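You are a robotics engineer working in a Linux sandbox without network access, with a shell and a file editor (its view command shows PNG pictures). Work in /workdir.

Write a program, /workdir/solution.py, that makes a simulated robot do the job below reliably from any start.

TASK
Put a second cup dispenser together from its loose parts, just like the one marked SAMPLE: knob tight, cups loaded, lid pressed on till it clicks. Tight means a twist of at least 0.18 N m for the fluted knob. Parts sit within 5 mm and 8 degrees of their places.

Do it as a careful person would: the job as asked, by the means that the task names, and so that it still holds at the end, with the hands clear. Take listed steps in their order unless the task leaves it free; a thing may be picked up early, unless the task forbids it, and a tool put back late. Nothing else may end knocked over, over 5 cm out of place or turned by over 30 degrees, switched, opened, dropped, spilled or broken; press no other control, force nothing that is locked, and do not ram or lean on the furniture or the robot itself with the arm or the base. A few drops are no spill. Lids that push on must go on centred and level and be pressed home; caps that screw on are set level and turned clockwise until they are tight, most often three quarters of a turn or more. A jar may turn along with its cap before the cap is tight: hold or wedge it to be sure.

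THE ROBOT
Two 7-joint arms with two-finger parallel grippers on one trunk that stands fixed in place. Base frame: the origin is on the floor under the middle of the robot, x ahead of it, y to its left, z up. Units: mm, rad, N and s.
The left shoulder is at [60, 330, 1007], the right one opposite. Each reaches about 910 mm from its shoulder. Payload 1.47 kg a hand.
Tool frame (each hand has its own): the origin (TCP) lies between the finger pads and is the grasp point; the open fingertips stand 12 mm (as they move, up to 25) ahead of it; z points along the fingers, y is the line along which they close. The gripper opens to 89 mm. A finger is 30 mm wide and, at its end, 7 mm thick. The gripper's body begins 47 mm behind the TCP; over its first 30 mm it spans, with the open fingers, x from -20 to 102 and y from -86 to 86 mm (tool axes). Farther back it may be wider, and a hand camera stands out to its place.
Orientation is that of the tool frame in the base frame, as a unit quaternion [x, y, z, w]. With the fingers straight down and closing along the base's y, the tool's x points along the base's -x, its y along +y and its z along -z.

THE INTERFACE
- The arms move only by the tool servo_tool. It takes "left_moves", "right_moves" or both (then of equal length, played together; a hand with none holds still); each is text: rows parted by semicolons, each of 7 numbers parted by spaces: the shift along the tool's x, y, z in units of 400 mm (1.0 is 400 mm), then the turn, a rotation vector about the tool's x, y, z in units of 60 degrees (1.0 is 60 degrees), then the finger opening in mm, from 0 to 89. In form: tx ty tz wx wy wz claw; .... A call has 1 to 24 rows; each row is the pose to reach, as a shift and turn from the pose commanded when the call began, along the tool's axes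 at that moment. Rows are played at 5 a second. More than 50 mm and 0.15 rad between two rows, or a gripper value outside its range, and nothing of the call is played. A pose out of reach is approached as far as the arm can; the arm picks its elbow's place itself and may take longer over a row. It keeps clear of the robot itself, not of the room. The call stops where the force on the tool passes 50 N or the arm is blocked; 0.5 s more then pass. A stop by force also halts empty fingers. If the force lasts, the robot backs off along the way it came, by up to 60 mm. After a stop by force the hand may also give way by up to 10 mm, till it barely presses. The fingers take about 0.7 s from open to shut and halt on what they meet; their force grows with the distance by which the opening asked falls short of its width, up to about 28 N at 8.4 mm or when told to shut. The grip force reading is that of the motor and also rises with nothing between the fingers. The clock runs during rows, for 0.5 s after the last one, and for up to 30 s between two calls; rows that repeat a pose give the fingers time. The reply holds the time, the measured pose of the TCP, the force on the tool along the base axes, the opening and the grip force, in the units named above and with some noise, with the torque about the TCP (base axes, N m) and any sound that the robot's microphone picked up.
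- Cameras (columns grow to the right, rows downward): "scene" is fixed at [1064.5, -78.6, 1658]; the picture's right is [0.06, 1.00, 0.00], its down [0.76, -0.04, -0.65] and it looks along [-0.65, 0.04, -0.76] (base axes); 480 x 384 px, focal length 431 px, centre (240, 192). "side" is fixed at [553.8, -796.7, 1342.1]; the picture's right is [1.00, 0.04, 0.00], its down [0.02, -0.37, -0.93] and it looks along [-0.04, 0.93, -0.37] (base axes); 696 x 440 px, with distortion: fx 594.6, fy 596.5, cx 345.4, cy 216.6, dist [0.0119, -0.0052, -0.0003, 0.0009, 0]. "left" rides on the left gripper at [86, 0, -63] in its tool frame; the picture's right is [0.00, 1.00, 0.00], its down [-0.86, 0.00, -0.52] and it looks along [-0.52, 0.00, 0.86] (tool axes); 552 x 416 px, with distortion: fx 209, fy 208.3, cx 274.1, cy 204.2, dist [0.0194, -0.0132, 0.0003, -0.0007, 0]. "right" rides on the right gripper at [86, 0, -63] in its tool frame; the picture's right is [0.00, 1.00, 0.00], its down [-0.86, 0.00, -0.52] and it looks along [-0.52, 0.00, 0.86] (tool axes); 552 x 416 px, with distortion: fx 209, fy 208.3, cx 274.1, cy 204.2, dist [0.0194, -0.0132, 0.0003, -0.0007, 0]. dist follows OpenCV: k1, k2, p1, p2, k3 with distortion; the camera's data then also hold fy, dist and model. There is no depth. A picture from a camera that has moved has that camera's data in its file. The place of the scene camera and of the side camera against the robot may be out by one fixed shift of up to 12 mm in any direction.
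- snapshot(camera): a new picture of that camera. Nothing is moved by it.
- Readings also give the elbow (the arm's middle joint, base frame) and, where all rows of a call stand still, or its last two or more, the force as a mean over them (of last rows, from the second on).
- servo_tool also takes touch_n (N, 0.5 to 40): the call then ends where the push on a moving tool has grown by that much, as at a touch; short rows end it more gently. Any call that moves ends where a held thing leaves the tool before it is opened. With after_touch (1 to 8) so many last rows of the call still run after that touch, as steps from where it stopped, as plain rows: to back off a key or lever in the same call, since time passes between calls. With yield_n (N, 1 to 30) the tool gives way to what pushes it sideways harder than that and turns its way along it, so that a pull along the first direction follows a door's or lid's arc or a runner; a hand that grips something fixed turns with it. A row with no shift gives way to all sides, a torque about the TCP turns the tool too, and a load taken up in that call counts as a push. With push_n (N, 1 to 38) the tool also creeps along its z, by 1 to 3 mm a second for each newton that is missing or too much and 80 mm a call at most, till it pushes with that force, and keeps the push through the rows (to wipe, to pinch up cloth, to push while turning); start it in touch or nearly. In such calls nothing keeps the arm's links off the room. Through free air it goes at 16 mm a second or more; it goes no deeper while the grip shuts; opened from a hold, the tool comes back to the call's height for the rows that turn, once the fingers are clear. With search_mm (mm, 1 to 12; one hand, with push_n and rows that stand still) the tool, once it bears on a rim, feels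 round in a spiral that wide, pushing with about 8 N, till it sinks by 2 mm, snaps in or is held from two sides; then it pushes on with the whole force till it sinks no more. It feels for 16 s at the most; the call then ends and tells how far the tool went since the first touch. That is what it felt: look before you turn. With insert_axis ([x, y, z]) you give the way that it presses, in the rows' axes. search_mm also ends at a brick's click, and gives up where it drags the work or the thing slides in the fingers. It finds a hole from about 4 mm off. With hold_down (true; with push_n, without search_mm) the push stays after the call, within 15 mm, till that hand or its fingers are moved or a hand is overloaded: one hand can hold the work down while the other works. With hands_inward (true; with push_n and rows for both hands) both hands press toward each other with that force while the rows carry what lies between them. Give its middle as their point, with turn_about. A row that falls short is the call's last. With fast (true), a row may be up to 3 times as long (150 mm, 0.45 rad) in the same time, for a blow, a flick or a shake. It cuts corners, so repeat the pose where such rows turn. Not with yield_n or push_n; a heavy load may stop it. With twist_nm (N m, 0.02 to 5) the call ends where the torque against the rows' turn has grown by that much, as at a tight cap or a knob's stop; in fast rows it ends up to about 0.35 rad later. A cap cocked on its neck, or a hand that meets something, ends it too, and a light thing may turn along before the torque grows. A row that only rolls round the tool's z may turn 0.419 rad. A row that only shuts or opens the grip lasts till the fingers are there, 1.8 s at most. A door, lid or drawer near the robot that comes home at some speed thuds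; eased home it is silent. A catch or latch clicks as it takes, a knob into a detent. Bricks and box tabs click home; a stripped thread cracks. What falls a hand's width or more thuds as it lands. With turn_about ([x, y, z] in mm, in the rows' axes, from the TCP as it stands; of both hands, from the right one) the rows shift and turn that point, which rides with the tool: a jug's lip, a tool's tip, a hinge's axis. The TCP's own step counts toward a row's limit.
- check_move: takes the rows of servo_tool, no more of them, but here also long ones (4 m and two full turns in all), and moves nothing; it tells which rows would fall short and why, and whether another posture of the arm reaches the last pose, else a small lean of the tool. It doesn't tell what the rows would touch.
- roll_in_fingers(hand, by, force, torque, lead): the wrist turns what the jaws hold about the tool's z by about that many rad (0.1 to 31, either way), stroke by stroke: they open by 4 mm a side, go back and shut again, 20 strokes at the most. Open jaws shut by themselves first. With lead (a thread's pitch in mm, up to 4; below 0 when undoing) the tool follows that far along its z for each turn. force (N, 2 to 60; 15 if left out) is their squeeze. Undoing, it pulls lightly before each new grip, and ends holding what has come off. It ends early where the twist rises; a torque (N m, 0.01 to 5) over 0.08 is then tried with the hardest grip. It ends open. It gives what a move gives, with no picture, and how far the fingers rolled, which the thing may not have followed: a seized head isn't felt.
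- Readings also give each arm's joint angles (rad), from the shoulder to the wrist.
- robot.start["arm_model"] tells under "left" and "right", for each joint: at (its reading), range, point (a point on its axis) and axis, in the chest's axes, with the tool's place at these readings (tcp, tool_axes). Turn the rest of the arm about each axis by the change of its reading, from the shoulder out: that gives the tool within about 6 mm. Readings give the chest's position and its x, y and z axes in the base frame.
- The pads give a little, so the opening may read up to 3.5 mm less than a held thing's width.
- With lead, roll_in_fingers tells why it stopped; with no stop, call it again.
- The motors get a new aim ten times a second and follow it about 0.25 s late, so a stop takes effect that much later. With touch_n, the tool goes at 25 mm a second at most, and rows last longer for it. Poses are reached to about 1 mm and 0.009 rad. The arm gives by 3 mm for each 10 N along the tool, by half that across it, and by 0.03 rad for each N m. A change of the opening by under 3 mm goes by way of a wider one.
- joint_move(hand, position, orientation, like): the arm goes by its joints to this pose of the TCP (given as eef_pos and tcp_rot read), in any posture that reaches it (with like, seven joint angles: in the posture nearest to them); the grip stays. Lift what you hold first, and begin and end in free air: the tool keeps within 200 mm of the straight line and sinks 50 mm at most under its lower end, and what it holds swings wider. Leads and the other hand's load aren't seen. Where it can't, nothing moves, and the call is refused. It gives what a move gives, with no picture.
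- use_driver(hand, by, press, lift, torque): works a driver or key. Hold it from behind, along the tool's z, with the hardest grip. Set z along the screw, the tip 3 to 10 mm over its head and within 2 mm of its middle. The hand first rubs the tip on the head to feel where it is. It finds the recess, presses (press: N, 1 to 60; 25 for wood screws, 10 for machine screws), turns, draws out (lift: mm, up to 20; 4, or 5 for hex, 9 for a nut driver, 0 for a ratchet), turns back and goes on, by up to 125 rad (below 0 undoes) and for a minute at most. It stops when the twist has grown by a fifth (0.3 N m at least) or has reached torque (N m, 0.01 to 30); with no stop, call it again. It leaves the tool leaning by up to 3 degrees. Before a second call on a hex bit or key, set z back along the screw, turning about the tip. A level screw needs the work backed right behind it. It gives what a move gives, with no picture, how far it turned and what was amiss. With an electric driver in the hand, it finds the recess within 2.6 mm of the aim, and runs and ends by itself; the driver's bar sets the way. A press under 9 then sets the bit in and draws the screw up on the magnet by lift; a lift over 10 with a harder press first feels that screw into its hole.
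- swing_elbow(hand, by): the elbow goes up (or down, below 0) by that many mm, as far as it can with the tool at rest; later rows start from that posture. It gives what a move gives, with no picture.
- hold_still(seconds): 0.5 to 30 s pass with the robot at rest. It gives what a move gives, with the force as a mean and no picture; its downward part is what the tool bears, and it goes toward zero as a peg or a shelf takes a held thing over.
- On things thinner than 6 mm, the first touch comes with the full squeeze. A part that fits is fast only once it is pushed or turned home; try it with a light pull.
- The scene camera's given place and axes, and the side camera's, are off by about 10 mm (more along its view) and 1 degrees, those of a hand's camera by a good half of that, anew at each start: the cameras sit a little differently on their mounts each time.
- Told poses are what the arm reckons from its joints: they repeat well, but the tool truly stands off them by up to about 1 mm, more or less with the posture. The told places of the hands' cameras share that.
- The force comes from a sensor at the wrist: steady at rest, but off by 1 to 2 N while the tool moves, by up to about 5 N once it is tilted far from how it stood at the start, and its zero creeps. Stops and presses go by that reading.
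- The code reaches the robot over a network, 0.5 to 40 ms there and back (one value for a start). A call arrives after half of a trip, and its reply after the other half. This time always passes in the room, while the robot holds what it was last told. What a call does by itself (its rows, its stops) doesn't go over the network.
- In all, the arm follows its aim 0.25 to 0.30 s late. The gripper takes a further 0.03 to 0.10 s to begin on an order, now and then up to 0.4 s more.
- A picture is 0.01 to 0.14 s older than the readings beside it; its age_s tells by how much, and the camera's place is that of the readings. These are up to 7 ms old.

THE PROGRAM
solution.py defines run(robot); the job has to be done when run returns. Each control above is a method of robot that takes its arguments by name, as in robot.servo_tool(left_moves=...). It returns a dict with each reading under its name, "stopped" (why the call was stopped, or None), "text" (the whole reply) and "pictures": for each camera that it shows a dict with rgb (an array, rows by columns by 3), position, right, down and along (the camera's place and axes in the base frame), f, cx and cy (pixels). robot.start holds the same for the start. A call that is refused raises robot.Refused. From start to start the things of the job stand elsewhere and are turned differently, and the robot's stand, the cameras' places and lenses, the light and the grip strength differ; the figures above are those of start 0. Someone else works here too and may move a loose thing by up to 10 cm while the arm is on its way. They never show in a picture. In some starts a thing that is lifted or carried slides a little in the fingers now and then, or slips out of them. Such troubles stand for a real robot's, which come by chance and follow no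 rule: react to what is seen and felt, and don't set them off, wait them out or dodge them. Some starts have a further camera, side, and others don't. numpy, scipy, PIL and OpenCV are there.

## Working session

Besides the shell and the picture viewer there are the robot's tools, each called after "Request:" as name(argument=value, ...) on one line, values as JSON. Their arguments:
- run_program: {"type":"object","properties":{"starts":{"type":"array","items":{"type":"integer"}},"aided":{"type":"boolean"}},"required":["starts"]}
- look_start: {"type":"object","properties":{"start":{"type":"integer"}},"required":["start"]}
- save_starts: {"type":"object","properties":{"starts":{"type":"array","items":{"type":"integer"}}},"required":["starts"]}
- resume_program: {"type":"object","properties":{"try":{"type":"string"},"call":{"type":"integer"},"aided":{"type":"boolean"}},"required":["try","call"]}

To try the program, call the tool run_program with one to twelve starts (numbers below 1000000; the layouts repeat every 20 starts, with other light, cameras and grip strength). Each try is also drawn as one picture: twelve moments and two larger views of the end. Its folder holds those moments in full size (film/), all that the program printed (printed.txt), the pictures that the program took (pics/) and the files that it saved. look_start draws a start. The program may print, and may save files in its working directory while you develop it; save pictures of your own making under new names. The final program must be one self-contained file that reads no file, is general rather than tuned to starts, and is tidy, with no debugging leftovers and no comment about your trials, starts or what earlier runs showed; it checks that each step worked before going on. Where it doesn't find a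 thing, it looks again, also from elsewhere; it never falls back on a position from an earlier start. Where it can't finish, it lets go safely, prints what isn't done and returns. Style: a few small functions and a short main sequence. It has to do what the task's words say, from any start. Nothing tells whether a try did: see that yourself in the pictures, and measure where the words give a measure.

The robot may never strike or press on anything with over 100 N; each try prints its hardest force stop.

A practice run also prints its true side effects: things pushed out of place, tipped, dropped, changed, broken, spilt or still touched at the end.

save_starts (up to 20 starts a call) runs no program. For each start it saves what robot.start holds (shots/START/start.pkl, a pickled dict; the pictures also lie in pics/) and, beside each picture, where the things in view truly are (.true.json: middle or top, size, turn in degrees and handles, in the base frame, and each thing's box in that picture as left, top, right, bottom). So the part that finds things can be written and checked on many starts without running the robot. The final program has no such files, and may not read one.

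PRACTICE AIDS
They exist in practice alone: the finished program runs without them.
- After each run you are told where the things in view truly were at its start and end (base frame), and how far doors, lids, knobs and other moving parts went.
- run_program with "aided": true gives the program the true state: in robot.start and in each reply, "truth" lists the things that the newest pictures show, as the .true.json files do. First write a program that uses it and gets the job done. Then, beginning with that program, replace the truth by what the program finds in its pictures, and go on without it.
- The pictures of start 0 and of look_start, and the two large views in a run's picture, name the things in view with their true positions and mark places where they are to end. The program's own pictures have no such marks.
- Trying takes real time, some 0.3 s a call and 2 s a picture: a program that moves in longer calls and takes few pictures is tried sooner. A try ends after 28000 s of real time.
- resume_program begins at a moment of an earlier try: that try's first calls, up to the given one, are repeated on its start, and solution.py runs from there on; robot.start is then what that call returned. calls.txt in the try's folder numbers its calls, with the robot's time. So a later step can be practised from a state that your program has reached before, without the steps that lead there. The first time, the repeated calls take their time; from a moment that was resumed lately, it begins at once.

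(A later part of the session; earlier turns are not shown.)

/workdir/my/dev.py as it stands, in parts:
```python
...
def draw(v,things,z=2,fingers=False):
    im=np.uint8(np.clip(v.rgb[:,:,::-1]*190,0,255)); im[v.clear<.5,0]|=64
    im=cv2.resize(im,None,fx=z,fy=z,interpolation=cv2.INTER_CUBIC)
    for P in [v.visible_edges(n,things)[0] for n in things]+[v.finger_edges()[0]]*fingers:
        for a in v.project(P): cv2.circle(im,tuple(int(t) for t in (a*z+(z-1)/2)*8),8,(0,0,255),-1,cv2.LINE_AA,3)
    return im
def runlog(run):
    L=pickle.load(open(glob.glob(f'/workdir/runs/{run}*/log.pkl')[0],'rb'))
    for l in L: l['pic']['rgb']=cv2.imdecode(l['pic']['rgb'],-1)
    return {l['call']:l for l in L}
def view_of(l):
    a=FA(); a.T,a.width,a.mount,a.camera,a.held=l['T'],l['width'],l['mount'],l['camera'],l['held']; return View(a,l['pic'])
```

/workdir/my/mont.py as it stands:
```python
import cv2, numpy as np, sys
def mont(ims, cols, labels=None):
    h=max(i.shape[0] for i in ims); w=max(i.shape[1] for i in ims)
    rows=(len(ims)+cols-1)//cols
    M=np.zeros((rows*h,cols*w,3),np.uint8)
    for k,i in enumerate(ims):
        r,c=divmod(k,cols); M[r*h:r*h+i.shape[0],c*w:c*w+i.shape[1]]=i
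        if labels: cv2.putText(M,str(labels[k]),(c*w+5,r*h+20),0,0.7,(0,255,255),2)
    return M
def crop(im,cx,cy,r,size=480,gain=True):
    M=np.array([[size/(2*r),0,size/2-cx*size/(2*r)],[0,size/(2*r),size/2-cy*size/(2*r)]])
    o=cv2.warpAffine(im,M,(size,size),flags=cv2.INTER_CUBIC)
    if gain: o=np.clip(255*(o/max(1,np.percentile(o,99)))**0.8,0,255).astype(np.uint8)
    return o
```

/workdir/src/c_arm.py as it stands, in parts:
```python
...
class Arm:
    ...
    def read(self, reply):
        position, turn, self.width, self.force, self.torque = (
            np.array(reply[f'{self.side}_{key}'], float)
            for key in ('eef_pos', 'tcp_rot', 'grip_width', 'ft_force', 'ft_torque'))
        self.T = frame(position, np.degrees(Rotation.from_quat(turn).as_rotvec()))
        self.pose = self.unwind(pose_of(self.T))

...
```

```bash
cd /workdir; for s in 40 41; do echo == $s; grep -v ' t=' runs/013_start$s/dev.txt | cut -c1-330; done
```

```text
== 40
 10  190 survey base:[ 0.2 -0.4 -0. ]-0.0 sample:[ 0.2 -0.   0. ]-0.1 knob:[-0.2  0.  -0. ] tube:[ 2.  -0.6  0. ] bracket:[ 0.1 -0.1  0. ]-0.4 cups:[ 0.9 -0.4 -0. ] column:[ 0.2 -0.7  0. ]-0.6 lid:[ 0.1 -0.6 -0. ] dish:[-0.4  0.4  0. ] collar:[ 1.4  1.  -0. ] [array([-3.2, -0.4, -0.6, -0.4,  0.1, -0.5]), array([-4.1,  1.9, -2.2,
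 10  194 TAKE dish right [353.  94. 931.  -0.  10.] [500. -74. 947.  30.  10.] gap 16.1 cost 20
 12  231 confirm dish 1 like 0.51 moved [ 0.5 -0.2  0. ] err [0.  0.2]
 14  235 confirm dish 1 like 0.51 moved [-0.8  0.1  0. ] err [-0.8  0.3]
 22  254 look, held dish true-est [1.1 0.8 0.3]
 22  255 grip dish [ 1.4  0.1 -0.2 -0.1] 157 [ 1.3  0.  -0.  -1. ] 162 
 22  256 confirm base 1 like 0.36 moved [-0.4 -0.3  2.4] err [ 0.  -0.8]
 24  262 look, held dish true-est [ 0.1  0.1 -0.5]
 24  263 grip dish [ 0.2  0.  -0.2 -0. ] 172 [ 0.1  0.   0.1 -0.5] 177 
 24  263 target dish [502.2 -72.8 916. ] 32.4 base [502.2 -72.8 900. ] 32.3
 29  275 confirm base 2 like 0.40 moved [ 0.2 -0.3 -2. ] err [ 0.3 -0.9]
 29  275 done dish 0.46
 29  289 CLEAR lid [355.  94.]
 29  290 TAKE lid right [643.  38. 942.  60.  10.] [354.  92. 942.  60.  10.] gap 24.2 cost 6
 31  309 confirm lid 1 like 0.55 moved [-0.   0.2  0. ] err [ 0.1 -0.5]
 33  313 confirm lid 1 like 0.44 moved [ 0.2 -0.1  0. ] err [ 0.3 -0.6]
 40  334 look, held lid true-est [-0.   0.  -0.9]
 40  334 grip lid [0.3 0.  0.2 0. ] 86 [0.2 0.  0.1 1.6] 98 
 44  345 TAKE column right [ 610. -112. 1032.   44.   10.] [ 561.  -36. 1048.   32.   10.] gap 41.4 cost 5
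 46  353 confirm column 1 like 0.59 moved [-0.4  0.5  0.2] err [-0.4 -0.6]
 48  356 confirm column 1 like 0.58 moved [-0.4 -0.3  0.4] err [-0.5 -1.1]
 55  375 look, held column true-est [ 0.8  0.8 -0.5]
 55  375 grip column [ 0.9  0.   0.4 -0.1] 113 [ 1.6 -0.1 -0.2 -0.3] 124 
 55  376 confirm base 2 like 0.45 moved [ 0.  -0.3 -2.3] err [ 0.2 -1. ]
 57  381 look, held column true-est [0.6 0.9 0. ]
 57  382 grip column [ 0.4 -0.  -0.2  0.1] 124 [ 0.9 -0.1 -0.6  0. ] 138 
 57  382 target column [564.6 -37.  916. ] 30.0 base [502.4 -73.  900. ] 30.0
 62  399 confirm base 3 like 0.42 moved [-0.1  0.4 -0.2] err [-0.  -0.7]
 62  399 done column 0.46
 62  401 TAKE bracket right [ 662. -207.  930.  153.   10.] [ 562.  -38. 1073.   30.   10.] gap 19.0 cost 25
 65  416 confirm bracket 1 like 0.60 moved [-0.1  0.6  0. ] err [-0.1 -0.8]
 68  423 confirm bracket 1 like -0.00 moved [-5.7  1.9 -2.6] err [-8.9 45. ]
 68  423 SETBACK the bracket is not where it was
 80  472 confirm base 3 like 0.45 moved [-0.5 -0.   0. ] err [-0.2 -1.3]
 80  472 confirm bracket 1 like -0.00 moved [ 1.3 -4.2 -1.9] err [-12.3  53.6]
 80  472 confirm knob 1 like 0.60 moved [-0.3 -0.5 -0. ] err [-0.5 -0.4]
 80  473 confirm collar 1 like 0.25 moved [-0.9 -0.7  0. ] err [0.5 0.3]
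 80  473 confirm tube 1 like 0.50 moved [-0.3 -1.  -0. ] err [ 1.7 -1.6]
 80  473 confirm cups 1 like 0.39 moved [-0.6 -0.7 -0. ] err [ 0.3 -1.2]
 80  473 confirm lid 1 like 0.51 moved [-0.1  0.1  0. ] err [ 0.1 -0.5]
 80  480 survey base:[-0.2 -1.3 -0. ]0.0 knob:[-0.5 -0.4 -0. ] tube:[ 1.7 -1.6  0. ] cups:[ 0.3 -1.2  0. ] collar:[ 0.5  0.3 -0. ] dish:[-1.  -0.3 -0. ] lid:[ 0.1 -0.5  0. ] column:[ 0.4 -0.3 -0. ]0.0 bracket:[ 0.6 -0.9  0. ]-0.6 [array([-3.2, -0.4, -0.6, -0.4,  0.1, -0.5]), array([-4.1,  1.9, -2.2,  0.1, -0.2,  0.1])]
 80  482 TAKE bracket right [ 676. -257.  930.  152.   10.] [ 562.  -39. 1073.   30.   10.] gap 19.0 cost 25
 83  509 confirm bracket 1 like 0.60 moved [ 0.2 -0.4  0.5] err [ 0.6 -0.4]
 85  513 confirm bracket 1 like 0.59 moved [ 0.   0.3 -0.1] err [ 0.4 -0.7]
 93  548 look, held bracket true-est [-0.   0.5 -8.4]
 93  548 grip bracket [0.8 0.  0.2 0. ] 57 [ 0.9 -0.  -0.3  4. ] 114 SLID
 93  549 confirm base 3 like 0.45 moved [ 0.4 -0.  -0. ] err [ 0.2 -1.1]
 96  559 look, held bracket true-est [-1.4 -0.  -1.4]
 96  560 grip bracket [ 0.  0. -0.  0.] 110 [ 0.2  0.  -0.2  0.1] 113 
 96  560 target bracket [ 502.2  -72.9 1043. ] 29.9 base [502.4 -73.1 900. ] 30.0
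102  578 confirm base 4 like 0.42 moved [ 0.4  0.5 -0.3] err [ 0.3 -0.5]
102  578 done bracket 0.43
102  583 CLEAR cups [ 737. -289.]
102  583 TAKE cups right [ 679.  -72. 1039.   15.   30.] [ 730. -290. 1039.    3.   30.] gap 33.8 cost 1
104  595 confirm cups 1 like 0.44 moved [-0.2  0.4  0. ] err [ 0.1 -0.8]
107  599 confirm cups 1 like 0.45 moved [ 0.   0.1 -0. ] err [ 0.1 -0.6]
114  618 look, held cups true-est [-0.4  1.1 -0.5]
114  619 grip cups [ 0.6 -0.  -0.5 -0. ] 158 [ 0.9  0.  -0.7 -0.1] 165 
118  630 TAKE knob right [ 524. -218.  928.   15.    0.] [ 565.  -37. 1101.   90.    0.] gap 19.0 cost 31
120  636 confirm knob 1 like 0.54 moved [ 0.8  0.1 -0. ] err [ 0.3 -0.3]
122  639 confirm knob 1 like 0.48 moved [0.1 0.3 0. ] err [ 0.4 -0. ]
129  661 look, held knob true-est [-0.5 -1.2 -0.4]
129  661 grip knob [-0.2 -0.   0.   0. ] 38 [-1.9  0.1  1.6  0.8] 49 
129  662 confirm base 4 like 0.40 moved [ 0.6  0.9 -0.6] err [ 0.2 -0.1]
131  669 look, held knob true-est [-0.6 -0.7 -0.8]
131  669 grip knob [-0.   0.1  0.1  0. ] 36 [-1.6  0.1  1.5  1. ] 43 
131  669 target knob [ 565.2  -36.7 1073. ] 29.4 base [502.5 -72.1 900. ] 29.4
137  685 confirm base 5 like 0.35 moved [-0.4 -0.4  0.5] err [ 0.1 -0.6]
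137  685 SETBACK the knob does not show in its place
148  734 confirm base 4 like 0.38 moved [-0.3 -0.   0.1] err [-0.  -0.2]
148  734 confirm knob 1 like 0.30 moved [ 1.4 -0.6 -0. ] err [2.7 0.5]
148  734 confirm collar 1 like 0.28 moved [ 0.5 -0.3  0. ] err [ 1. -0.]
148  735 confirm tube 1 like 0.57 moved [-0.2  1.1 -0. ] err [ 1.5 -0.5]
148  735 confirm cups 1 like 0.53 moved [ 0.6 -0.5  0. ] err [ 0.6 -0.9]
148  735 confirm lid 1 like 0.46 moved [ 0.1  0.1 -0. ] err [ 0.2 -0.4]
148  735 survey base:[-0.  -0.2 -0. ]-0.5 sample:[ 0.2 -0.   0. ]-0.1 tube:[ 1.5 -0.5  0. ] collar:[ 1. -0. -0.] dish:[-0.8  0.8 -0. ] lid:[ 0.2 -0.4  0. ] column:[ 0.9  0.2 -0. ]-0.5 bracket:[0.3 0.5 2. ]-0.5 cups:[ 0.6 -0.9  0. ] knob:[ 2.7  0.5 -6. ] [array([-3.2, -0.4, -0.6, -0.4,  0.1, -0.5]), array([-4.1,  1.9, -2.2,  0.1,
148  738 TAKE knob right [ 567.  -37. 1095.   29.    0.] [ 565.  -37. 1101.   89.    0.] gap 13.0 cost 45
150  753 confirm knob 1 like 0.38 moved [-5.6  0.8  0. ] err [-2.6 -1.5]
152  757 confirm knob 1 like 0.30 moved [-0.9 -0.5 -0. ] err [-3.1 -2.5]
160  771 confirm base 5 like 0.43 moved [ 0.3 -0.3  0.2] err [ 0.4 -0.3]
160  771 done knob 0.3
160  774 TAKE collar right [426.  32. 943.  15.  20.] [ 499.  -74. 1085.   29.   20.] gap 17.6 cost 13
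162  781 confirm collar 1 like 0.36 moved [0.3 0.1 0. ] err [1.3 0. ]
164  785 confirm collar 1 like 0.39 moved [-0.2 -0.4  0. ] err [ 1.1 -0.4]
172  804 look, held collar true-est [-1.1 -0.4  0.2]
172  806 grip collar [-0.7  0.   0.5  0.1] 294 [-0.8 -0.   0.7  0.3] 301 
172  807 confirm base 5 like 0.37 moved [ 0.1 -0.2  0.6] err [ 0.2 -0.3]
174  814 look, held collar true-est [-0.6  0.5  1.5]
174  815 grip collar [-0.2 -0.   0.2  0. ] 313 [-0.3 -0.   0.3  0.1] 316 
174  815 target collar [ 501.9  -72.4 1042. ] 29.9 base [502.4 -72.3 900. ] 30.0
179  830 confirm base 6 like 0.32 moved [-0.1  0.3 -0.3] err [-0.1 -0.1]
179  830 done collar 0.36
179  831 TAKE tube right [743.   4. 971.  60.  30.] [ 497.  -76. 1135.   30.   30.] gap 22.9 cost 5
181  839 confirm tube 1 like 0.50 moved [-1.1 -0.7 -0. ] err [ 0.4 -1.2]
183  842 confirm tube 1 like 0.54 moved [-0.1  0.4 -0. ] err [ 0.3 -0.8]
191  861 look, held tube true-est [ 0.1  0.7 -1. ]
191  862 grip tube [-0.2  0.   0.2  0.1] 155 [-0.2  0.   0.2  0.3] 155 
191  863 confirm base 6 like 0.34 moved [-0.7 -0.1 -0.3] err [-0.4 -0.8]
193  870 look, held tube true-est [ 0.   0.8 -0.3]
193  871 grip tube [-0.1  0.1  0.3  0.1] 173 [-0.1  0.   0.4  0.5] 178 
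193  871 target tube [ 501.8  -72.8 1064. ] 29.7 base [501.8 -72.8 900. ] 29.7
198  884 confirm base 7 like 0.28 moved [-0.1 -0.2  0.1] err [-0.4 -1. ]
198  884 done tube 0.23
198  886 TAKE cups right [ 730. -290. 1039.    3.   30.] [ 495.  -76. 1182.   30.   30.] gap 28.5 cost 3
200  894 confirm cups 1 like 0.40 moved [-0.7  0.5 -0. ] err [ 0.1 -0.2]
202  896 confirm cups 1 like 0.43 moved [-0.3 -0.4  0. ] err [-0.3 -0.5]
209  914 look, held cups true-est [ 0.3  0.3 -0.6]
209  914 grip cups [ 0.5 -0.  -0.1  0. ] 151 [ 0.8 -0.  -0.4  0.2] 161 
209  915 confirm base 7 like 0.33 moved [-1.3 -0.1 -0.1] err [-1.4 -1.5]
211  921 look, held cups true-est [-0.4  0.  -1.4]
211  922 grip cups [-0.   0.   0.1 -0. ] 135 [ 0.7 -0.  -0.4  1.4] 135 
211  922 target cups [ 500.6  -73.6 1043. ] 29.6 base [500.8 -73.5 900. ] 29.6
217  943 confirm base 8 like 0.28 moved [-2.4 -0.6  0.4] err [-3.2 -3.3]
217  943 done cups 0.37
217  944 TAKE lid left [351.  99. 943. -45.  20.] [ 497.  -69. 1178.  -45.   20.] gap 19.5 cost 13
220  956 confirm lid 1 like 0.60 moved [0.3 0.3 0. ] err [ 0.5 -0.1]
222  959 confirm lid 1 like 0.46 moved [ 0.1 -0.2 -0. ] err [ 0.6 -0.4]
229  976 look, held lid true-est [ 0.1 -0.6 -1.9]
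229  977 grip lid [ 0.6 -0.   0.3  0. ] 81 [ 0.8  0.1  0.2 -0.2] 83 
229  978 confirm base 8 like 0.33 moved [-1.2  0.1  0.6] err [-2.5 -2.1]
231  984 look, held lid true-est [ 0.1 -0.2 -1.5]
231  985 grip lid [ 0.1 -0.  -0.1 -0. ] 78 [ 0.2  0.  -0.1 -0.1] 79 
231  985 target lid [ 499.5  -73.9 1135. ] 30.2 base [499.7 -74.1 900. ] 30.2
240 1030 confirm base 9 like 0.28 moved [-0.9  0.6 -0.6] err [-3.6 -2. ]
240 1030 done lid 0.48
== 41
 10  198 survey base:[-0.5  0.1 -0. ]-0.2 sample:[ 0.3 -0.7  0. ]0.2 knob:[ 0.2 -0.8 -0. ] bracket:[ 0.7 -0.4 -0. ]0.5 tube:[ 0.4 -0.3  0. ] cups:[ 0.6 -0.3 -0. ] column:[0.2 0.2 0. ]-0.4 lid:[ 0.  -0.4 -0. ] dish:[-0.4 -0.3 -0. ] collar:[ 0.1 -0.3 -0. ] [array([-2.2, -1.3,  8. ,  0.4, -0.1, -0.1]), array([ 1.7, -1.3, -6.2,  0.5
 10  202 TAKE dish right [328.  90. 931.  60.  10.] [480.   7. 947.  31.  10.] gap 16.1 cost 17
 12  238 confirm dish 1 like 0.46 moved [ 0.9  0.5 -0. ] err [0.5 0.2]
 14  241 confirm dish 1 like 0.45 moved [-0.1  0.3 -0. ] err [0.5 0.4]
 22  259 look, held dish true-est [-0.   0.4  0. ]
 22  260 grip dish [-0.  -0.  -0.3 -0. ] 135 [-0.3 -0.  -0.  -0.5] 136 
 22  261 confirm base 1 like 0.35 moved [0.5 0.2 1.9] err [-0.3  0.7]
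 24  266 look, held dish true-est [-0.3 -0.6 -0.7]
 24  267 grip dish [-0.1  0.1  0.1  0. ] 142 [-0.2  0.1  0.2  0. ] 145 
 24  267 target dish [482.    8.4 916. ] 47.7 base [482.1   8.4 900. ] 47.7
 30  282 confirm base 2 like 0.41 moved [ 0.1  0.4 -2.4] err [-0.5  1. ]
 30  282 done dish 0.5
 30  294 CLEAR knob [330.  92.]
 30  294 TAKE knob right [432. -63. 928.  45.   0.] [330.  92. 928.  60.   0.] gap 23.9 cost 2
 32  308 confirm knob 1 like 0.46 moved [0.3 0.7 0. ] err [ 0.5 -0.1]
 34  311 confirm knob 1 like 0.39 moved [ 0.5 -0.3  0. ] err [ 1.  -0.5]
 41  328 look, held knob true-est [-0.9 -0.1 -0.4]
 41  329 grip knob [-0.3  0.1 -0.3 -0. ] 28 [-1.3 -0.   0.4 -1. ] 32 
 45  340 TAKE column right [ 562.  -59. 1032.   35.   10.] [ 529.   59. 1048.   48.   10.] gap 47.5 cost 4
 47  347 confirm column 1 like 0.46 moved [-0.2 -0.2 -0.4] err [ 0.2 -0.1]
 49  351 confirm column 1 like 0.53 moved [0.2 0.1 0.4] err [0.3 0.1]
 56  369 look, held column true-est [-0.9 -0.1  0.4]
 56  370 grip column [ 0.2 -0.  -0.3  0. ] 121 [ 0.6 -0.1 -0.6 -0.1] 122 
 56  370 confirm base 2 like 0.39 moved [ 0.3  0.3 -2.4] err [-0.2  1.1]
 59  380 look, held column true-est [-0.2  0.4 -0.5]
 59  380 grip column [ 0.2  0.  -0.1  0.1] 120 [ 0.3  0.  -0.2  0. ] 121 
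 59  380 target column [532.6  59.8 916. ] 45.4 base [482.1   8.8 900. ] 45.3
 65  399 confirm base 3 like 0.37 moved [-0.3 -0.4 -0.1] err [-0.1  0.6]
 65  399 done column 0.46
 65  402 TAKE bracket right [ 711. -260.  930.  -43.   10.] [ 531.   58. 1073.   45.   10.] gap 19.0 cost 17
 67  415 confirm bracket 1 like 0.52 moved [-0.6 -0.5 -0.3] err [-0.1 -0.3]
 70  420 confirm bracket 1 like 0.49 moved [-0.3 -0.1  0.5] err [-0.4 -0.2]
 77  448 look, held bracket true-est [-0.   0.7 -9.1]
 77  449 grip bracket [-0.1  0.  -0.1  0. ] 42 [ 1.8 -0.  -0.5  4.4] 109 SLID
 77  449 confirm base 3 like 0.43 moved [-0.3  0.  -0.1] err [-0.5  0.9]
 80  459 look, held bracket true-est [-1.9 -0.9 -2.3]
 80  459 grip bracket [ 0.1  0.  -0.  -0. ] 102 [ 0.1  0.  -0.1  0. ] 102 
 80  459 target bracket [ 481.9    8.6 1043. ] 45.3 base [481.9   8.6 900. ] 45.2
 85  477 confirm base 4 like 0.40 moved [ 0.3 -0.6  0.5] err [0.1 0.6]
 85  477 done bracket 0.39
 85  479 TAKE knob left [330.  92. 928. -45.   0.] [ 533.   60. 1101.   30.    0.] gap 19.2 cost 31
 88  497 confirm knob 1 like 0.50 moved [-1.5 -0.1 -0. ] err [ 0.  -0.1]
 91  501 confirm knob 1 like 0.46 moved [ 0.2 -0.3 -0. ] err [ 0.3 -0.4]
 99  524 look, held knob true-est [-0.5  0.1 -0.1]
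 99  525 grip knob [-0.2 -0.1 -0.2 -0. ] 33 [-0.4 -0.1 -0.1 -0.2] 34 
 99  526 confirm base 4 like 0.38 moved [-0.1  0.3  0.7] err [-0.8  1. ]
101  531 look, held knob true-est [-0.3 -0.6 -0. ]
101  532 grip knob [-0.  -0.1 -0.1 -0. ] 34 [ 0.8 -0.1 -0.7  0. ] 38 
101  532 target knob [ 531.8   60.4 1073. ] 45.9 base [481.6   8.8 900. ] 45.9
106  545 confirm base 5 like 0.32 moved [0.3 0.1 0.3] err [0.4 0.3]
106  545 SETBACK the knob does not show in its place
118  589 confirm base 4 like 0.39 moved [ 0.3 -0.1  0.2] err [0.5 0.1]
118  589 confirm knob 1 like 0.26 moved [-0.7 -4.   0. ] err [ 2.1 -2.8]
118  589 confirm collar 1 like 0.26 moved [0.1 0.8 0. ] err [0.2 0.4]
118  590 confirm tube 1 like 0.49 moved [-0.1  0.6 -0. ] err [0.3 0.4]
118  590 confirm cups 1 like 0.39 moved [ 0.4  0.9 -0. ] err [1.  0.6]
118  590 confirm lid 1 like 0.52 moved [-0.4  0.5  0. ] err [-0.4  0.1]
118  590 survey base:[ 0.5  0.1 -0. ]0.1 sample:[ 0.3 -0.7  0. ]0.2 tube:[0.3 0.4 0. ] cups:[ 1.   0.6 -0. ] lid:[-0.4  0.1 -0. ] collar:[ 0.2  0.4 -0. ] dish:[ 0.8 -0.1 -0. ] column:[-0.3  0.8 -0. ]0.1 bracket:[0.5 0.2 2. ]0.1 knob:[ 2.1 -2.8 -6. ] [array([-2.2, -1.3,  8. ,  0.4, -0.1, -0.1]), array([ 1.7, -1.3, -6.2,  0.5, -0.
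118  593 TAKE knob right [ 532.   56. 1097.   31.   10.] [ 533.   58. 1103.  106.   10.] gap 11.5 cost 55
120  608 confirm knob 1 like 0.33 moved [-2.   3.9  0. ] err [-2.1 -1.5]
122  612 confirm knob 1 like 0.27 moved [-0.6  0.4 -0. ] err [-2.8 -1.7]
129  625 confirm base 5 like 0.37 moved [-0.2 -1.2  0.3] err [ 1.2 -0.8]
129  625 done knob 0.25
129  627 TAKE collar right [436. 124. 943.  -0.  20.] [ 479.    7. 1085.   31.   20.] gap 17.6 cost 16
131  637 confirm collar 1 like 0.34 moved [ 0.6 -0.7  0. ] err [ 0.9 -0.3]
134  643 confirm collar 1 like 0.33 moved [-0.2 -0.2  0. ] err [ 0.7 -0.5]
142  661 look, held collar true-est [-1.1 -0.4 -0.6]
142  663 grip collar [0.1 0.1 0.  0.1] 221 [-0.5  0.   1.2  0.8] 276 
142  664 confirm base 5 like 0.37 moved [ 0.  -0.3 -0.3] err [ 0.7 -0.1]
144  671 look, held collar true-est [-1.1 -0.2 -0.8]
144  673 grip collar [-0.6 -0.1  1.1  0.1] 272 [-0.7 -0.1  1.1  0.6] 284 
144  673 target collar [ 482.1    8.6 1042. ] 45.8 base [482.    8.7 900. ] 45.8
149  689 confirm base 6 like 0.31 moved [ 0.1 -0.6  0.5] err [ 1.2 -0.4]
149  689 done collar 0.35
149  691 TAKE tube right [ 539. -148.  971.   30.   30.] [ 476.    5. 1135.   31.   30.] gap 43.7 cost 1
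151  699 confirm tube 1 like 0.50 moved [-0.5 -0.2  0. ] err [-0.2  0.2]
153  703 confirm tube 1 like 0.50 moved [ 0.2  0.  -0. ] err [0.  0.2]
160  723 look, held tube true-est [ -0.6   0.2 -23.8]
160  724 grip tube [ 0.  -0.2  0.2 -0.1] 49 [-7.  -0.1 13.4  8.9] 97 SLID
160  725 confirm base 6 like 0.33 moved [-0.6 -0.2  0.4] err [ 0.5 -0.7]
162  732 look, held tube true-est [ -6.2  -2.8 -13.6]
162  733 grip tube [-0.2  0.   0.2 -0. ] 101 [-3.   0.   7.7 -9.6] 142 SLID
162  733 target tube [ 482.     7.9 1064. ] 46.2 base [481.8   8.1 900. ] 46.2
167  749 confirm base 7 like 0.27 moved [-0.3  0.  -0.2] err [ 0.2 -0.8]
167  749 done tube 0.25
167  750 TAKE cups right [ 711.   19. 1039.   30.   30.] [ 476.    4. 1182.   31.   30.] gap 27.3 cost 3
169  760 confirm cups 1 like 0.40 moved [ 0.2 -1.7 -0. ] err [ 1.1 -1.1]
172  765 confirm cups 1 like 0.46 moved [-0.1  0.4  0. ] err [ 1.  -0.7]
179  785 look, held cups true-est [-1.1 -0.2 -1.2]
179  786 grip cups [ 0.2 -0.1 -1.  -0.1] 133 [ 0.5 -0.  -1.2 -0.6] 146 
179  787 confirm base 7 like 0.34 moved [ 0.   0.4 -0.2] err [ 0.2 -0.3]
182  795 look, held cups true-est [-1.2  0.4 -1.8]
182  796 grip cups [ 0.2  0.  -0.2 -0.1] 128 [ 0.1 -0.  -0.2 -0.6] 137 
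182  796 target cups [ 481.3    8.4 1043. ] 46.0 base [481.5   8.4 900. ] 46.0
188  827 confirm base 8 like 0.28 moved [-4.  -0.5 -0.1] err [-2.3 -3.5]
188  827 done cups 0.39
188  828 TAKE lid left [627.  74. 942. -45. -10.] [ 480.    6. 1177. -119.  -10.] gap 16.5 cost 42
191  839 confirm lid 1 like 0.00 moved [ 0. -0. -0.] err [-0.4  0.1]
191  839 SETBACK the lid is not where it was
202  877 confirm base 8 like 0.25 moved [-3.6  0.1 -0.1] err [-2.4 -2.9]
202  878 confirm lid 1 like 0.50 moved [ 0.6 -0.4  0. ] err [ 0.2 -0.3]
202  878 survey base:[-2.4 -2.9 -0. ]-0.1 sample:[ 0.3 -0.7  0. ]0.2 lid:[ 0.2 -0.3 -0. ] dish:[-2.1 -3.1 -0. ] column:[-3.  -2.4 -0. ]-0.1 bracket:[-2.3 -1.8  3. ]-0.1 knob:[-2.  -2.4 -6. ] collar:[-2.1 -2.1  4. ] tube:[-0.1 -0.1  3. ] cups:[-1.1 -1.1  1. ] [array([-2.2, -1.3,  8. ,  0.4, -0.1, -0.1]), array([ 1.7, -1.3, -6.2, 
202  878 TAKE lid left [627.  74. 942. -45. -10.] [ 478.    3. 1177. -119.  -10.] gap 16.6 cost 40
204  889 confirm lid 1 like 0.00 moved [-0.  0.  0.] err [ 0.2 -0.3]
204  889 SETBACK the lid is not where it was
216  929 confirm base 8 like 0.26 moved [ 2.7 -0.2 -0. ] err [-0.3 -1.1]
216  930 confirm lid 1 like 0.49 moved [-0.1 -0.  -0. ] err [ 0.  -0.3]
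216  930 survey base:[-0.3 -1.1 -0. ]-0.1 sample:[ 0.3 -0.7  0. ]0.2 lid:[ 0.  -0.3 -0. ] dish:[ 0.  -1.3 -0. ] column:[-0.9 -0.6  0. ]-0.1 bracket:[-0.3 -0.   3. ]-0.1 knob:[ 0.1 -0.7 -6. ] collar:[ 0.  -0.3  4. ] tube:[2.  1.7 3. ] cups:[1.  0.7 1. ] [array([-2.2, -1.3,  8. ,  0.4, -0.1, -0.1]), array([ 1.7, -1.3, -6.2,  0.5, 
216  930 TAKE lid left [627.  74. 942. -45. -10.] [ 480.    5. 1177. -119.  -10.] gap 16.7 cost 41
218  940 confirm lid 1 like 0.00 moved [ 0. -0. -0.] err [ 0.  -0.3]
218  940 SETBACK the lid is not where it was
229  977 confirm base 8 like 0.27 moved [ 1.2  0.7 -0.4] err [0.  0.3]
229  977 confirm lid 1 like 0.46 moved [ 0.   0.4 -0. ] err [0.1 0. ]
229  977 survey base:[ 0.   0.3 -0. ]-0.5 sample:[ 0.3 -0.7  0. ]0.2 lid:[ 0.1  0.  -0. ] dish:[ 0.3 -0.  -0. ] column:[-0.2  0.3  0. ]-0.5 bracket:[0.  1.3 3. ]-0.5 knob:[ 0.8  0.3 -6. ] collar:[0.3 1.  4. ] tube:[2.3 3.  3. ] cups:[1.3 2.  1. ] [array([-2.2, -1.3,  8. ,  0.4, -0.1, -0.1]), array([ 1.7, -1.3, -6.2,  0.5, -0.2, 
229  978 TAKE lid left [627.  74. 942. -45. -10.] [ 480.    6. 1177. -119.  -10.] gap 16.5 cost 42
231  989 confirm lid 1 like 0.00 moved [0. 0. 0.] err [0.1 0. ]
231  989 SETBACK the lid is not where it was
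243 1031 confirm base 8 like 0.25 moved [-1.  -1.2  0.8] err [ 0.2 -1.3]
243 1031 confirm lid 1 like 0.52 moved [ 0.2 -0.4 -0. ] err [ 0.3 -0.3]
243 1031 survey base:[ 0.2 -1.3 -0. ]0.3 sample:[ 0.3 -0.7  0. ]0.2 lid:[ 0.3 -0.3 -0. ] dish:[ 0.5 -1.5 -0. ] column:[-0.7 -0.5  0. ]0.3 bracket:[ 0.2 -0.2  3. ]0.3 knob:[ 0.3 -0.5 -6. ] collar:[ 0.5 -0.5  4. ] tube:[2.5 1.5 3. ] cups:[1.5 0.5 1. ] [array([-2.2, -1.3,  8. ,  0.4, -0.1, -0.1]), array([ 1.7, -1.3, -6.2,  0.5, -0.
243 1032 TAKE lid left [627.  74. 942. -45. -10.] [ 480.    5. 1177. -119.  -10.] gap 16.6 cost 41
245 1044 confirm lid 1 like 0.00 moved [-0. -0. -0.] err [ 0.3 -0.3]
245 1044 SETBACK the lid is not where it was
256 1084 confirm base 8 like 0.26 moved [ 0.3  0.4 -0.2] err [ 0.1 -0.8]
256 1084 confirm lid 1 like 0.49 moved [-0.1 -0.1  0. ] err [ 0.2 -0.4]
256 1084 survey base:[ 0.1 -0.8 -0. ]0.1 sample:[ 0.3 -0.7  0. ]0.2 lid:[ 0.2 -0.4 -0. ] dish:[ 0.5 -1.  -0. ] column:[-0.6 -0.2  0. ]0.1 bracket:[0.2 0.3 3. ]0.1 knob:[ 0.4 -0.2 -6. ] collar:[ 0.5 -0.   4. ] tube:[2.5 2.  3. ] cups:[1.5 1.  1. ] [array([-2.2, -1.3,  8. ,  0.4, -0.1, -0.1]), array([ 1.7, -1.3, -6.2,  0.5, -0.2, 
256 1085 TAKE lid left [627.  73. 942. -45. -10.] [ 480.    5. 1177. -119.  -10.] gap 16.7 cost 42
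258 1098 confirm lid 1 like 0.00 moved [0. 0. 0.] err [ 0.2 -0.4]
258 1098 SETBACK the lid is not where it was
270 1138 confirm base 8 like 0.29 moved [ 0.6  0.6 -0.4] err [0.1 0.1]
270 1138 confirm lid 1 like 0.52 moved [-0.1  0.6  0. ] err [0.1 0.2]
270 1138 survey base:[ 0.1  0.1 -0. ]-0.3 sample:[ 0.3 -0.7  0. ]0.2 lid:[ 0.1  0.2 -0. ] dish:[ 0.4 -0.2 -0. ] column:[-0.3  0.4  0. ]-0.3 bracket:[0.1 1.1 3. ]-0.3 knob:[ 0.7  0.4 -6. ] collar:[0.4 0.8 4. ] tube:[2.4 2.8 3. ] cups:[1.4 1.8 1. ] [array([-2.2, -1.3,  8. ,  0.4, -0.1, -0.1]), array([ 1.7, -1.3, -6.2,  0.5, -0.2, 
270 1139 TAKE lid left [627.  74. 942. -45. -10.] [ 480.    6. 1177. -119.  -10.] gap 16.4 cost 42
272 1152 confirm lid 1 like 0.00 moved [0. 0. 0.] err [0.1 0.2]
272 1152 SETBACK the lid is not where it was
```

```bash
cd /workdir && for s in 42 44; do echo == $s; grep -v ' t=' runs/013_start$s/dev.txt | cut -c1-250 | awk '$1<135'; done; grep -B12 'fell short' runs/013_start44/dev.txt | cut -c1-220; awk '$1>=150 && $1<=168' runs/013_start41/dev.txt | cut -c1-220
```

```text
== 42
 10  171 survey base:[ 0.   0.2 -0. ]0.6 sample:[-0.8  0.3  0. ]0.4 knob:[0.1 0.3 0. ] tube:[ 0.9 -0.1  0. ] bracket:[0.3 0.2 0. ]-0.1 cups:[ 0. -0.  0.] lid:[-0.4  0.3 -0. ] column:[ 0.1 -0.3  0. ]0.1 dish:[-0.6 -0.2  0. ] collar:[-0.5 -0.2 -0. ] [a
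 10  179 TAKE dish left [301.  31. 931. -45.  10.] [490. -27. 947. -22.  10.] gap 16.1 cost 18
 12  215 confirm dish 1 like 0.47 moved [ 0.  -0.1  0. ] err [-0.6 -0.2]
 14  218 confirm dish 1 like 0.46 moved [-0.2 -0.2 -0. ] err [-0.8 -0.5]
 21  237 look, held dish true-est [ 0.6  0.6 -0.8]
 21  237 grip dish [ 0.1 -0.  -0.8 -0.1] 175 [ 0.1 -0.  -0.8 -0.3] 177 
 21  238 confirm base 1 like 0.32 moved [ 0.7  1.2 -0.3] err [-1.2 -0.3]
 23  245 look, held dish true-est [ 0.3  0.2 -1.1]
 23  245 grip dish [ 0.1  0.  -0.1 -0. ] 197 [ 0.   0.   0.  -0.3] 200 
 23  245 target dish [490.7 -28.1 916. ] 142.3 base [490.7 -28.1 900. ] 142.3
 28  258 confirm base 2 like 0.38 moved [ 0.8  0.1 -0.1] err [-1.9  0.1]
 28  258 done dish 0.48
 28  270 CLEAR lid [302.  30.]
 28  270 TAKE lid right [673.  52. 943.  30.  20.] [299.  24. 943.  60.  20.] gap 22.7 cost 6
 31  299 confirm lid 1 like 0.55 moved [ 0.5 -0.1 -0. ] err [0.1 0.1]
 33  303 confirm lid 1 like 0.49 moved [ 0.3 -0.  -0. ] err [0.4 0.1]
 40  324 look, held lid true-est [-0.3  0.8 -1.3]
 40  324 grip lid [ 0.3 -0.1  0.4  0. ] 73 [ 0.2 -0.1  0.4  0.6] 75 
 45  336 TAKE column left [ 533. -122. 1032.  -33.   10.] [ 431.   18. 1048.  -38.   10.] gap 69.0 cost 4
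 48  353 confirm column 1 like 0.54 moved [-0.6  1.4  1.2] err [-1.5 -0. ]
 51  358 confirm column 1 like 0.61 moved [ 0.1 -0.3  0.4] err [-1.1 -0.1]
 59  379 look, held column true-est [1.  0.2 0.2]
 59  379 grip column [ 0.2 -0.1  0.5 -0.1] 94 [ 0.4 -0.1 -1.7 -0.3] 145 SLID
 59  380 confirm base 2 like 0.42 moved [-0.2 -0.1 -0.6] err [-1.  -0.3]
 61  387 look, held column true-est [ 0.8  0.2 -1. ]
 61  387 grip column [ 0.1 -0.  -0.1  0. ] 136 [ 0.2 -0.  -0.2  0. ] 136 
 61  387 target column [434.5  16.6 916. ] 141.8 base [490.9 -28.1 900. ] 141.7
 66  406 confirm base 3 like 0.45 moved [ 0.1 -0.1  0.5] err [-1.1 -0.2]
 66  406 done column 0.5
 66  408 TAKE bracket left [ 580. -158.  930.  -18.   10.] [ 432.   18. 1073.  -38.   10.] gap 19.0 cost 13
 68  418 confirm bracket 1 like 0.44 moved [0.8 0.3 0.3] err [-0.6  0.1]
 70  423 confirm bracket 1 like 0.37 moved [-0.3 -0.2 -0. ] err [-0.3  0.2]
 77  448 look, held bracket true-est [-0.1  0.9  0.5]
 77  449 grip bracket [-0.2 -0.3 -1.4  0.1] 436 [-0.1 -0.3 -1.8 -0.2] 437 
 77  450 confirm base 3 like 0.37 moved [-0.5 -0.4  0.4] err [-0.4 -0.4]
 80  460 look, held bracket true-est [ 0.6  0.3 -1.4]
 80  462 grip bracket [-0. -0. -0. -0.] 437 [ 0.  -0.  -0.2 -0.1] 438 
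 80  462 target bracket [ 491.4  -28.3 1043. ] 142.0 base [491.5 -28.2 900. ] 142.0
 85  481 confirm base 4 like 0.46 moved [ 0.4 -0.2  0.6] err [-0.6  0. ]
 85  481 done bracket 0.55
 85  483 TAKE knob right [ 467. -141.  928.   30.    0.] [ 435.   16. 1101.   97.    0.] gap 18.9 cost 32
 88  500 confirm knob 1 like 0.48 moved [0.6 0.4 0. ] err [0.7 0.7]
 90  504 confirm knob 1 like 0.45 moved [-0.1 -0.2  0. ] err [0.6 0.5]
 97  529 look, held knob true-est [ 0.  -0.7  3.3]
 97  529 grip knob [-0.1 -0.1 -0.1  0. ] 0 [-2.6 -0.1 -1.4 -0.7] 45 SLID
 97  530 confirm base 4 like 0.42 moved [ 0.3 -0.9  0.4] err [-0.1  0.5]
100  538 look, held knob true-est [-0.3  2.2  1.8]
100  538 grip knob [-0. -0.  0.  0.] 41 [-0.2 -0.   0.2 -0.2] 41 
100  538 target knob [ 434.9   16.6 1073. ] 142.5 base [491.8 -27.3 900. ] 142.5
105  552 look, held knob true-est [-0.5  1.7  1.9]
105  552 grip knob [-0. -0. -0. -0.] 45 [-0.3 -0.   0.2 -0.2] 46 
105  553 confirm base 4 like 0.41 moved [ 0.1 -0.1  0.1] err [-0.1  0.6]
107  560 look, held knob true-est [-0.3  2.1  1.4]
107  560 grip knob [ 0. -0.  0. -0.] 40 [-0.1 -0.   0.1 -0.1] 40 
107  560 target knob [ 434.9   16.6 1073. ] 142.5 base [491.8 -27.2 900. ] 142.6
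115  590 confirm base 5 like 0.37 moved [-0.1  0.1 -0.1] err [-0.1  0.5]
115  590 SETBACK the knob does not show in its place
127  639 confirm base 4 like 0.40 moved [-0.4  0.6 -0.3] err [-0.1 -0.1]
127  639 confirm knob 1 like 0.27 moved [ 1.9 -3.6 -0. ] err [0.3 4.6]
127  639 confirm collar 1 like 0.24 moved [0.8 0.  0. ] err [ 0.3 -0.2]
127  640 confirm tube 1 like 0.53 moved [0.6 0.1 0. ] err [ 1.5 -0.1]
127  640 confirm cups 1 like 0.31 moved [ 0.  -0.2 -0. ] err [ 0.1 -0.2]
127  640 confirm lid 1 like 0.50 moved [ 0.9 -0.3 -0. ] err [ 0.2 -0.2]
127  640 survey base:[-0.1 -0.1 -0. ]0.2 tube:[ 1.5 -0.1  0. ] cups:[ 0.1 -0.2  0. ] collar:[ 0.3 -0.2 -0. ] dish:[ 0.8  0.1 -0. ] lid:[ 0.2 -0.2  0. ] column:[-0.1  0.2 -0. ]0.2 bracket:[-0.3 -0.2  2. ]0.2 knob:[ 0.3  4.6 -6. ] [array([ 5.4,  5.1,  
127  643 TAKE knob left [ 435.   21. 1095.  -37.    0.] [ 435.   16. 1101.   22.    0.] gap 10.5 cost 51
129  655 confirm knob 1 like 0.32 moved [2.  3.8 0. ] err [-3.5  2.8]
131  660 confirm knob 1 like 0.20 moved [-0.2 -0.9 -0. ] err [-2.8  3.4]
131  660 SETBACK the knob is not where it was
== 44
 10  190 survey base:[-0.4  2.4 -0. ]-0.4 knob:[ 0.3  0.9 -0. ] tube:[ 0.1  1.1 -0. ] bracket:[-0.   1.9 -0. ]-0.3 cups:[-0.5  0.7 -0. ] lid:[-0.9  1.5 -0. ] column:[ 0.8  0.4 -0. ]0.5 dish:[-0.7  1.8 -0. ] collar:[-0.9  1.7 -0. ] [array([-2.2, -5. ,
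 10  202 TAKE dish left [462. 229. 931. -15.  10.] [524.  -6. 947. -30.  10.] gap 16.1 cost 21
 12  238 confirm dish 1 like 0.51 moved [ 0.7 -1.2  0. ] err [-0.1  0.6]
 14  242 confirm dish 1 like 0.58 moved [-0.  -0.2  0. ] err [-0.1  0.4]
 21  260 look, held dish true-est [-0.5 -0.5 -0.2]
 21  261 grip dish [-0.5 -0.1 -0.1  0.1] 193 [-0.4 -0.  -0.3  0.3] 187 
 21  262 confirm base 1 like 0.27 moved [ 0.2 -1.7  0.2] err [-0.2  0.7]
 23  268 look, held dish true-est [ 0.1 -0.2  0.1]
 23  269 grip dish [-0.  0.  0.  0.] 200 [-0.1  0.   0.   0.1] 197 
 23  269 target dish [525.8  -9.3 916. ] -0.1 base [525.8  -9.3 900. ] -0.1
 28  283 confirm base 2 like 0.37 moved [ 0.2 -0.2 -1.6] err [-0.1  0.5]
 28  283 done dish 0.57
 28  299 CLEAR knob [465. 227.]
 28  299 TAKE knob left [ 506. -102.  930.  -75.   10.] [462. 228. 930. -15.  10.] gap 12.0 cost 25
 30  322 confirm knob 1 like 0.50 moved [ 0.4 -1.  -0. ] err [ 0.7 -0.2]
 32  326 confirm knob 1 like 0.43 moved [-0.6  0.  -0. ] err [ 0.1 -0.1]
 39  348 look, held knob true-est [ 0.1 -0.7  0.2]
 39  348 grip knob [-0.  -0.1  0.1 -0. ] 37 [-1.4  0.   1.  -1.4] 43 
 43  360 TAKE column left [ 557. -133. 1034.  -32.   20.] [ 592.   -9. 1050.   -0.   20.] gap 56.2 cost 7
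 45  367 confirm column 1 like 0.49 moved [-0.3  0.4 -0.3] err [0.3 0.4]
 47  371 confirm column 1 like 0.49 moved [-0.   0.   0.1] err [0.2 0.4]
 55  391 look, held column true-est [ 0.5 -0.6 -0.2]
 55  392 grip column [ 0.4 -0.  -0.  -0.1] 131 [ 0.5 -0.  -0.3 -0.4] 157 
 55  393 confirm base 2 like 0.47 moved [-0.5  0.4  0.4] err [-0.7  1.1]
 57  400 look, held column true-est [ 0.4 -0.8  0.1]
 57  401 grip column [ 0.1 -0.  -0.2 -0.1] 171 [ 0.1 -0.  -0.2 -0.2] 173 
 57  401 target column [597.1  -8.6 916. ] 0.3 base [525.3  -8.9 900. ] 0.2
 62  417 confirm base 3 like 0.42 moved [ 0.9 -0.5 -0.2] err [0.2 0.6]
 62  417 done column 0.51
 62  420 TAKE bracket right [ 578. -229.  930.   21.   10.] [ 594.   -9. 1073.    0.   10.] gap 19.0 cost 14
 65  437 confirm bracket 1 like 0.53 moved [-1.  -1.3  0.2] err [-0.5  0.3]
 68  442 confirm bracket 1 like 0.50 moved [-0.2 -0.2  0. ] err [-0.7 -0. ]
 76  468 look, held bracket true-est [ 0.8  0.  -0.8]
 76  469 grip bracket [ 0.3  0.1 -0.4 -0. ] 90 [ 0.9 -0.  -1.   0.2] 93 
 76  469 confirm base 3 like 0.41 moved [ 1.  -1.   0.1] err [0.3 0.1]
 78  476 look, held bracket true-est [ 0.6  0.3 -0.7]
 78  477 grip bracket [ 0.2  0.1 -0.2 -0. ] 77 [ 1.3 -0.1 -1.2  0.4] 78 
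 78  477 target bracket [ 526.5   -9.9 1043. ] 0.3 base [526.3  -9.9 900. ] 0.3
 83  493 confirm base 4 like 0.34 moved [ 0.2 -0.3  0. ] err [ 0.4 -0.2]
 83  493 done bracket 0.33
 83  495 TAKE knob right [463. 225. 930.  60.  10.] [ 598.  -12. 1103.   90.   10.] gap 19.6 cost 33
 85  507 confirm knob 1 like 0.48 moved [-0.4 -0.3 -0. ] err [-0.  -0.1]
 87  510 confirm knob 1 like 0.43 moved [-0.  -0.2 -0. ] err [ 0.1 -0.2]
 95  533 look, held knob true-est [-0.4 -1.1 -1.9]
 95  533 grip knob [ 0.4 -0.1  0.4  0. ] 37 [ 0.3 -0.   0.8  0.2] 37 
 95  534 confirm base 4 like 0.43 moved [-0.1 -0.2 -0.1] err [ 0.1 -0.1]
 97  541 look, held knob true-est [ 0.3 -1.7 -1.7]
 97  541 grip knob [ 0.1 -0.   0.1  0. ] 35 [0.1 0.  0.2 0.1] 34 
 97  541 target knob [ 598.    -9.9 1073. ] 0.2 base [526.1 -10.1 900. ] 0.2
102  552 SETBACK the right arm fell short of its goal
115  599 confirm base 4 like 0.41 moved [-0.7  1.4 -0.5] err [-0.6  1.3]
115  599 confirm knob 1 like 0.17 moved [ 2.7 -2.7 -0. ] err [ 2.8 -2.5]
115  600 confirm collar 1 like 0.26 moved [-0.2 -0.3  0. ] err [-1.1  1.4]
115  600 confirm tube 1 like 0.55 moved [-0.  -0.4  0. ] err [0.  0.6]
115  600 confirm cups 1 like 0.35 moved [-0.3 -0.1  0. ] err [-0.8  0.6]
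115  601 confirm lid 1 like 0.49 moved [-0.3 -0.3 -0. ] err [-1.2  1.1]
115  601 survey base:[-0.6  1.3 -0. ]-0.3 tube:[ 0.   0.6 -0. ] cups:[-0.8  0.6 -0. ] lid:[-1.2  1.1 -0. ] collar:[-1.1  1.4 -0. ] dish:[-0.6  1.3 -0. ] column:[-0.6  1.  -0. ]-0.3 bracket:[-1.1  1.3  2. ]-0.3 knob:[ 2.8 -2.5 -6. ] [array([-2.2, -5. 
115  603 TAKE knob right [ 598.  -13. 1097.    0.   10.] [ 597.  -12. 1103.   90.   10.] gap 11.1 cost 55
117  618 confirm knob 1 like 0.19 moved [-4.4  2.2 -0. ] err [-1.6 -0.3]
117  618 SETBACK the knob is not where it was
128  664 confirm base 4 like 0.41 moved [0.1 0.1 0.2] err [-0.5  1.5]
128  664 confirm knob 1 like 0.31 moved [-0.9  3.2  0. ] err [1.9 0.7]
128  665 confirm collar 1 like 0.29 moved [0.4 0.2 0. ] err [-0.7  1.6]
128  665 confirm tube 1 like 0.51 moved [-0.1  0.6 -0. ] err [-0.1  1.3]
128  665 confirm cups 1 like 0.31 moved [-0.3  0.3 -0. ] err [-1.   0.9]
128  666 confirm lid 1 like 0.47 moved [-0.1  0.4 -0. ] err [-1.3  1.5]
128  666 survey base:[-0.5  1.5 -0. ]-0.1 sample:[ 0.4  0.3 -0. ]-0.5 tube:[-0.1  1.3 -0. ] cups:[-1.   0.9 -0. ] lid:[-1.3  1.5 -0. ] collar:[-0.7  1.6 -0. ] dish:[-0.5  1.5 -0. ] column:[-0.5  1.3 -0. ]-0.1 bracket:[-1.   1.5  2. ]-0.1 knob:[ 1.9  
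128  668 TAKE knob right [ 597.   -9. 1097.    0.   10.] [ 598.  -12. 1103.   90.   10.] gap 13.3 cost 49
130  681 confirm knob 1 like 0.28 moved [-3.9 -0.7 -0. ] err [-2. -0.]
132  686 confirm knob 1 like 0.26 moved [-1.3 -0.  -0. ] err [-3.3 -0. ]
132  686 SETBACK the knob is not where it was
 95  533 look, held knob true-est [-0.4 -1.1 -1.9]
 95  533 grip knob [ 0.4 -0.1  0.4  0. ] 37 [ 0.3 -0.   0.8  0.2] 37 
 95  534 confirm base 4 like 0.43 moved [-0.1 -0.2 -0.1] err [ 0.1 -0.1]
 96  538       r t=199.6 n=4 [ 597.7  -13.8 1120.1   90.2   10.1] F [-0.2, 0.3, -0.5] Tz 0.01 w 28.1   
 97  541 look, held knob true-est [ 0.3 -1.7 -1.7]
 97  541 grip knob [ 0.1 -0.   0.1  0. ] 35 [0.1 0.  0.2 0.1] 34 
 97  541 target knob [ 598.    -9.9 1073. ] 0.2 base [526.1 -10.1 900. ] 0.2
 98  543       r t=200.9 n=2 [ 598.7  -13.6 1113.6   90.1    9.9] F [0.0, 0.3, -0.5] Tz 0.01 w 28.1   
 99  546       r t=202.6 n=7 [ 597.6  -13.4 1104.6   90.4   10.1] F [-0.2, 1.5, 0.0] Tz 0.02 w 28.1 {'touch_n': 6} stopped in row 6 (right hand): the force on the tool changed by as much as was asked; the  
100  548       r t=203.6 n=1 [ 598.3  -14.4 1104.7   90.3    9.9] F [0.0, 0.3, -0.4] Tz 0.02 w 41.2   
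101  550       r t=204.8 n=4 [ 598.   -14.1 1150.4   90.2    9.9] F [-0.2, 0.5, -0.2] Tz 0.01 w 41.2   
102  552       r t=205.5 n=2 [ 596.4  -14.8 1150.8   90.2    9.8] F [-0.2, 0.4, -0.3] Tz 0.01 w 41.2   
102  552 SETBACK the right arm fell short of its goal
150  697       r t=276.3 n=9 [ 539.7 -147.8 1030.7   30.4   30.1] F [-0.2, 0.2, -0.2] Tz 0.03 w 82.1   
151  699 confirm tube 1 like 0.50 moved [-0.5 -0.2  0. ] err [-0.2  0.2]
152  701       r t=277.6 n=3 [ 538.9 -148.2 1008.6   29.9   30.1] F [0.0, 0.2, -0.5] Tz 0.04 w 82.1   
153  703 confirm tube 1 like 0.50 moved [ 0.2  0.  -0. ] err [0.  0.2]
154  705       r t=278.8 n=2 [ 538.1 -147.3 1008.9   29.9   30.1] F [0.0, 0.2, -0.3] Tz 0.04 w 82.1   
155  708       r t=281.1 n=9 [ 538.7 -148.8  970.4   29.8   30. ] F [0.0, 0.4, -0.5] Tz 0.03 w 82.1 {'touch_n': 6}  
156  710       r t=282.0 n=2 [ 538.1 -148.1  971.6   30.4   29.9] F [0.0, 0.2, -0.3] Tz 0.04 w 82.1   
157  713       r t=283.7 n=1 [ 538.1 -148.1  971.6   30.4   29.9] F [0.0, 0.3, -0.4] Tz 0.04 w 58.9   
158  715       r t=285.0 n=4 [ 538.2 -147.8 1031.3   30.4   29.9] F [0.1, 0.1, -0.8] Tz 0.04 w 58.9   
159  721       r t=287.7 n=10 [ 438.2  -17.6 1175.7   30.7   29.8] F [-0.1, 0.1, -0.7] Tz 0.04 w 58.1   
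160  723 look, held tube true-est [ -0.6   0.2 -23.8]
160  724 grip tube [ 0.  -0.2  0.2 -0.1] 49 [-7.  -0.1 13.4  8.9] 97 SLID
160  725 confirm base 6 like 0.33 moved [-0.6 -0.2  0.4] err [ 0.5 -0.7]
161  731       r t=291.0 n=4 [ 479.4    6.1 1176.3   30.3   21.2] F [0.1, 0.1, -0.8] Tz 0.04 w 58.1   
162  732 look, held tube true-est [ -6.2  -2.8 -13.6]
162  733 grip tube [-0.2  0.   0.2 -0. ] 101 [-3.   0.   7.7 -9.6] 142 SLID
162  733 target tube [ 482.     7.9 1064. ] 46.2 base [481.8   8.1 900. ] 46.2
163  737       r t=293.3 n=4 [ 476.1    4.5 1177.2   30.8   30.4] F [0.0, 0.0, -1.0] Tz 0.06 w 58.1   
164  743       r t=295.4 n=9 [ 476.3    4.6 1157.9   30.8   30.9] F [-0.2, -0.1, 0.5] Tz 0.05 w 58.1 {'touch_n': 6} stopped in row 8 (right hand): the force on the tool changed by as much as was asked; the  
165  745       r t=296.4 n=1 [ 476.2    4.6 1157.7   30.8   30.9] F [0.1, 0.2, -0.4] Tz 0.04 w 71.8   
166  746       r t=297.7 n=4 [ 476.5    5.  1217.9   30.8   30.6] F [0.1, 0.1, -0.5] Tz 0.05 w 71.8   
167  749 confirm base 7 like 0.27 moved [-0.3  0.  -0.2] err [ 0.2 -0.8]
167  749 done tube 0.25
167  750 TAKE cups right [ 711.   19. 1039.   30.   30.] [ 476.    4. 1182.   31.   30.] gap 27.3 cost 3
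168  758       r t=303.9 n=14 [ 711.3   19.2 1098.3   30.2   30.2] F [-0.1, 0.2, -0.4] Tz 0.03 w 74.1   
```

```bash
cd /workdir && export OMP_NUM_THREADS=1 OPENBLAS_NUM_THREADS=1; cat > my/t22.py <<'EOF'
# show logged views with the program's model overlaid:  run call [run call ...]
exec(open('my/dev.py').read())
IM=[]
for r,c in zip(sys.argv[1::2],sys.argv[2::2]):
    l=runlog(r)[int(c)]; v=view_of(l); th=dict(l['things'])
    if l['held']: th[l['held'][0]]=v.tool@l['held'][1]
    IM.append(draw(v,th,2)[:,100:-100])
cv2.imwrite('my/a.png',mont(IM,2))
EOF
python my/t22.py 013_start41 191 013_start41 160 013_start41 162 013_start42 97
```

```text
(no output)
```

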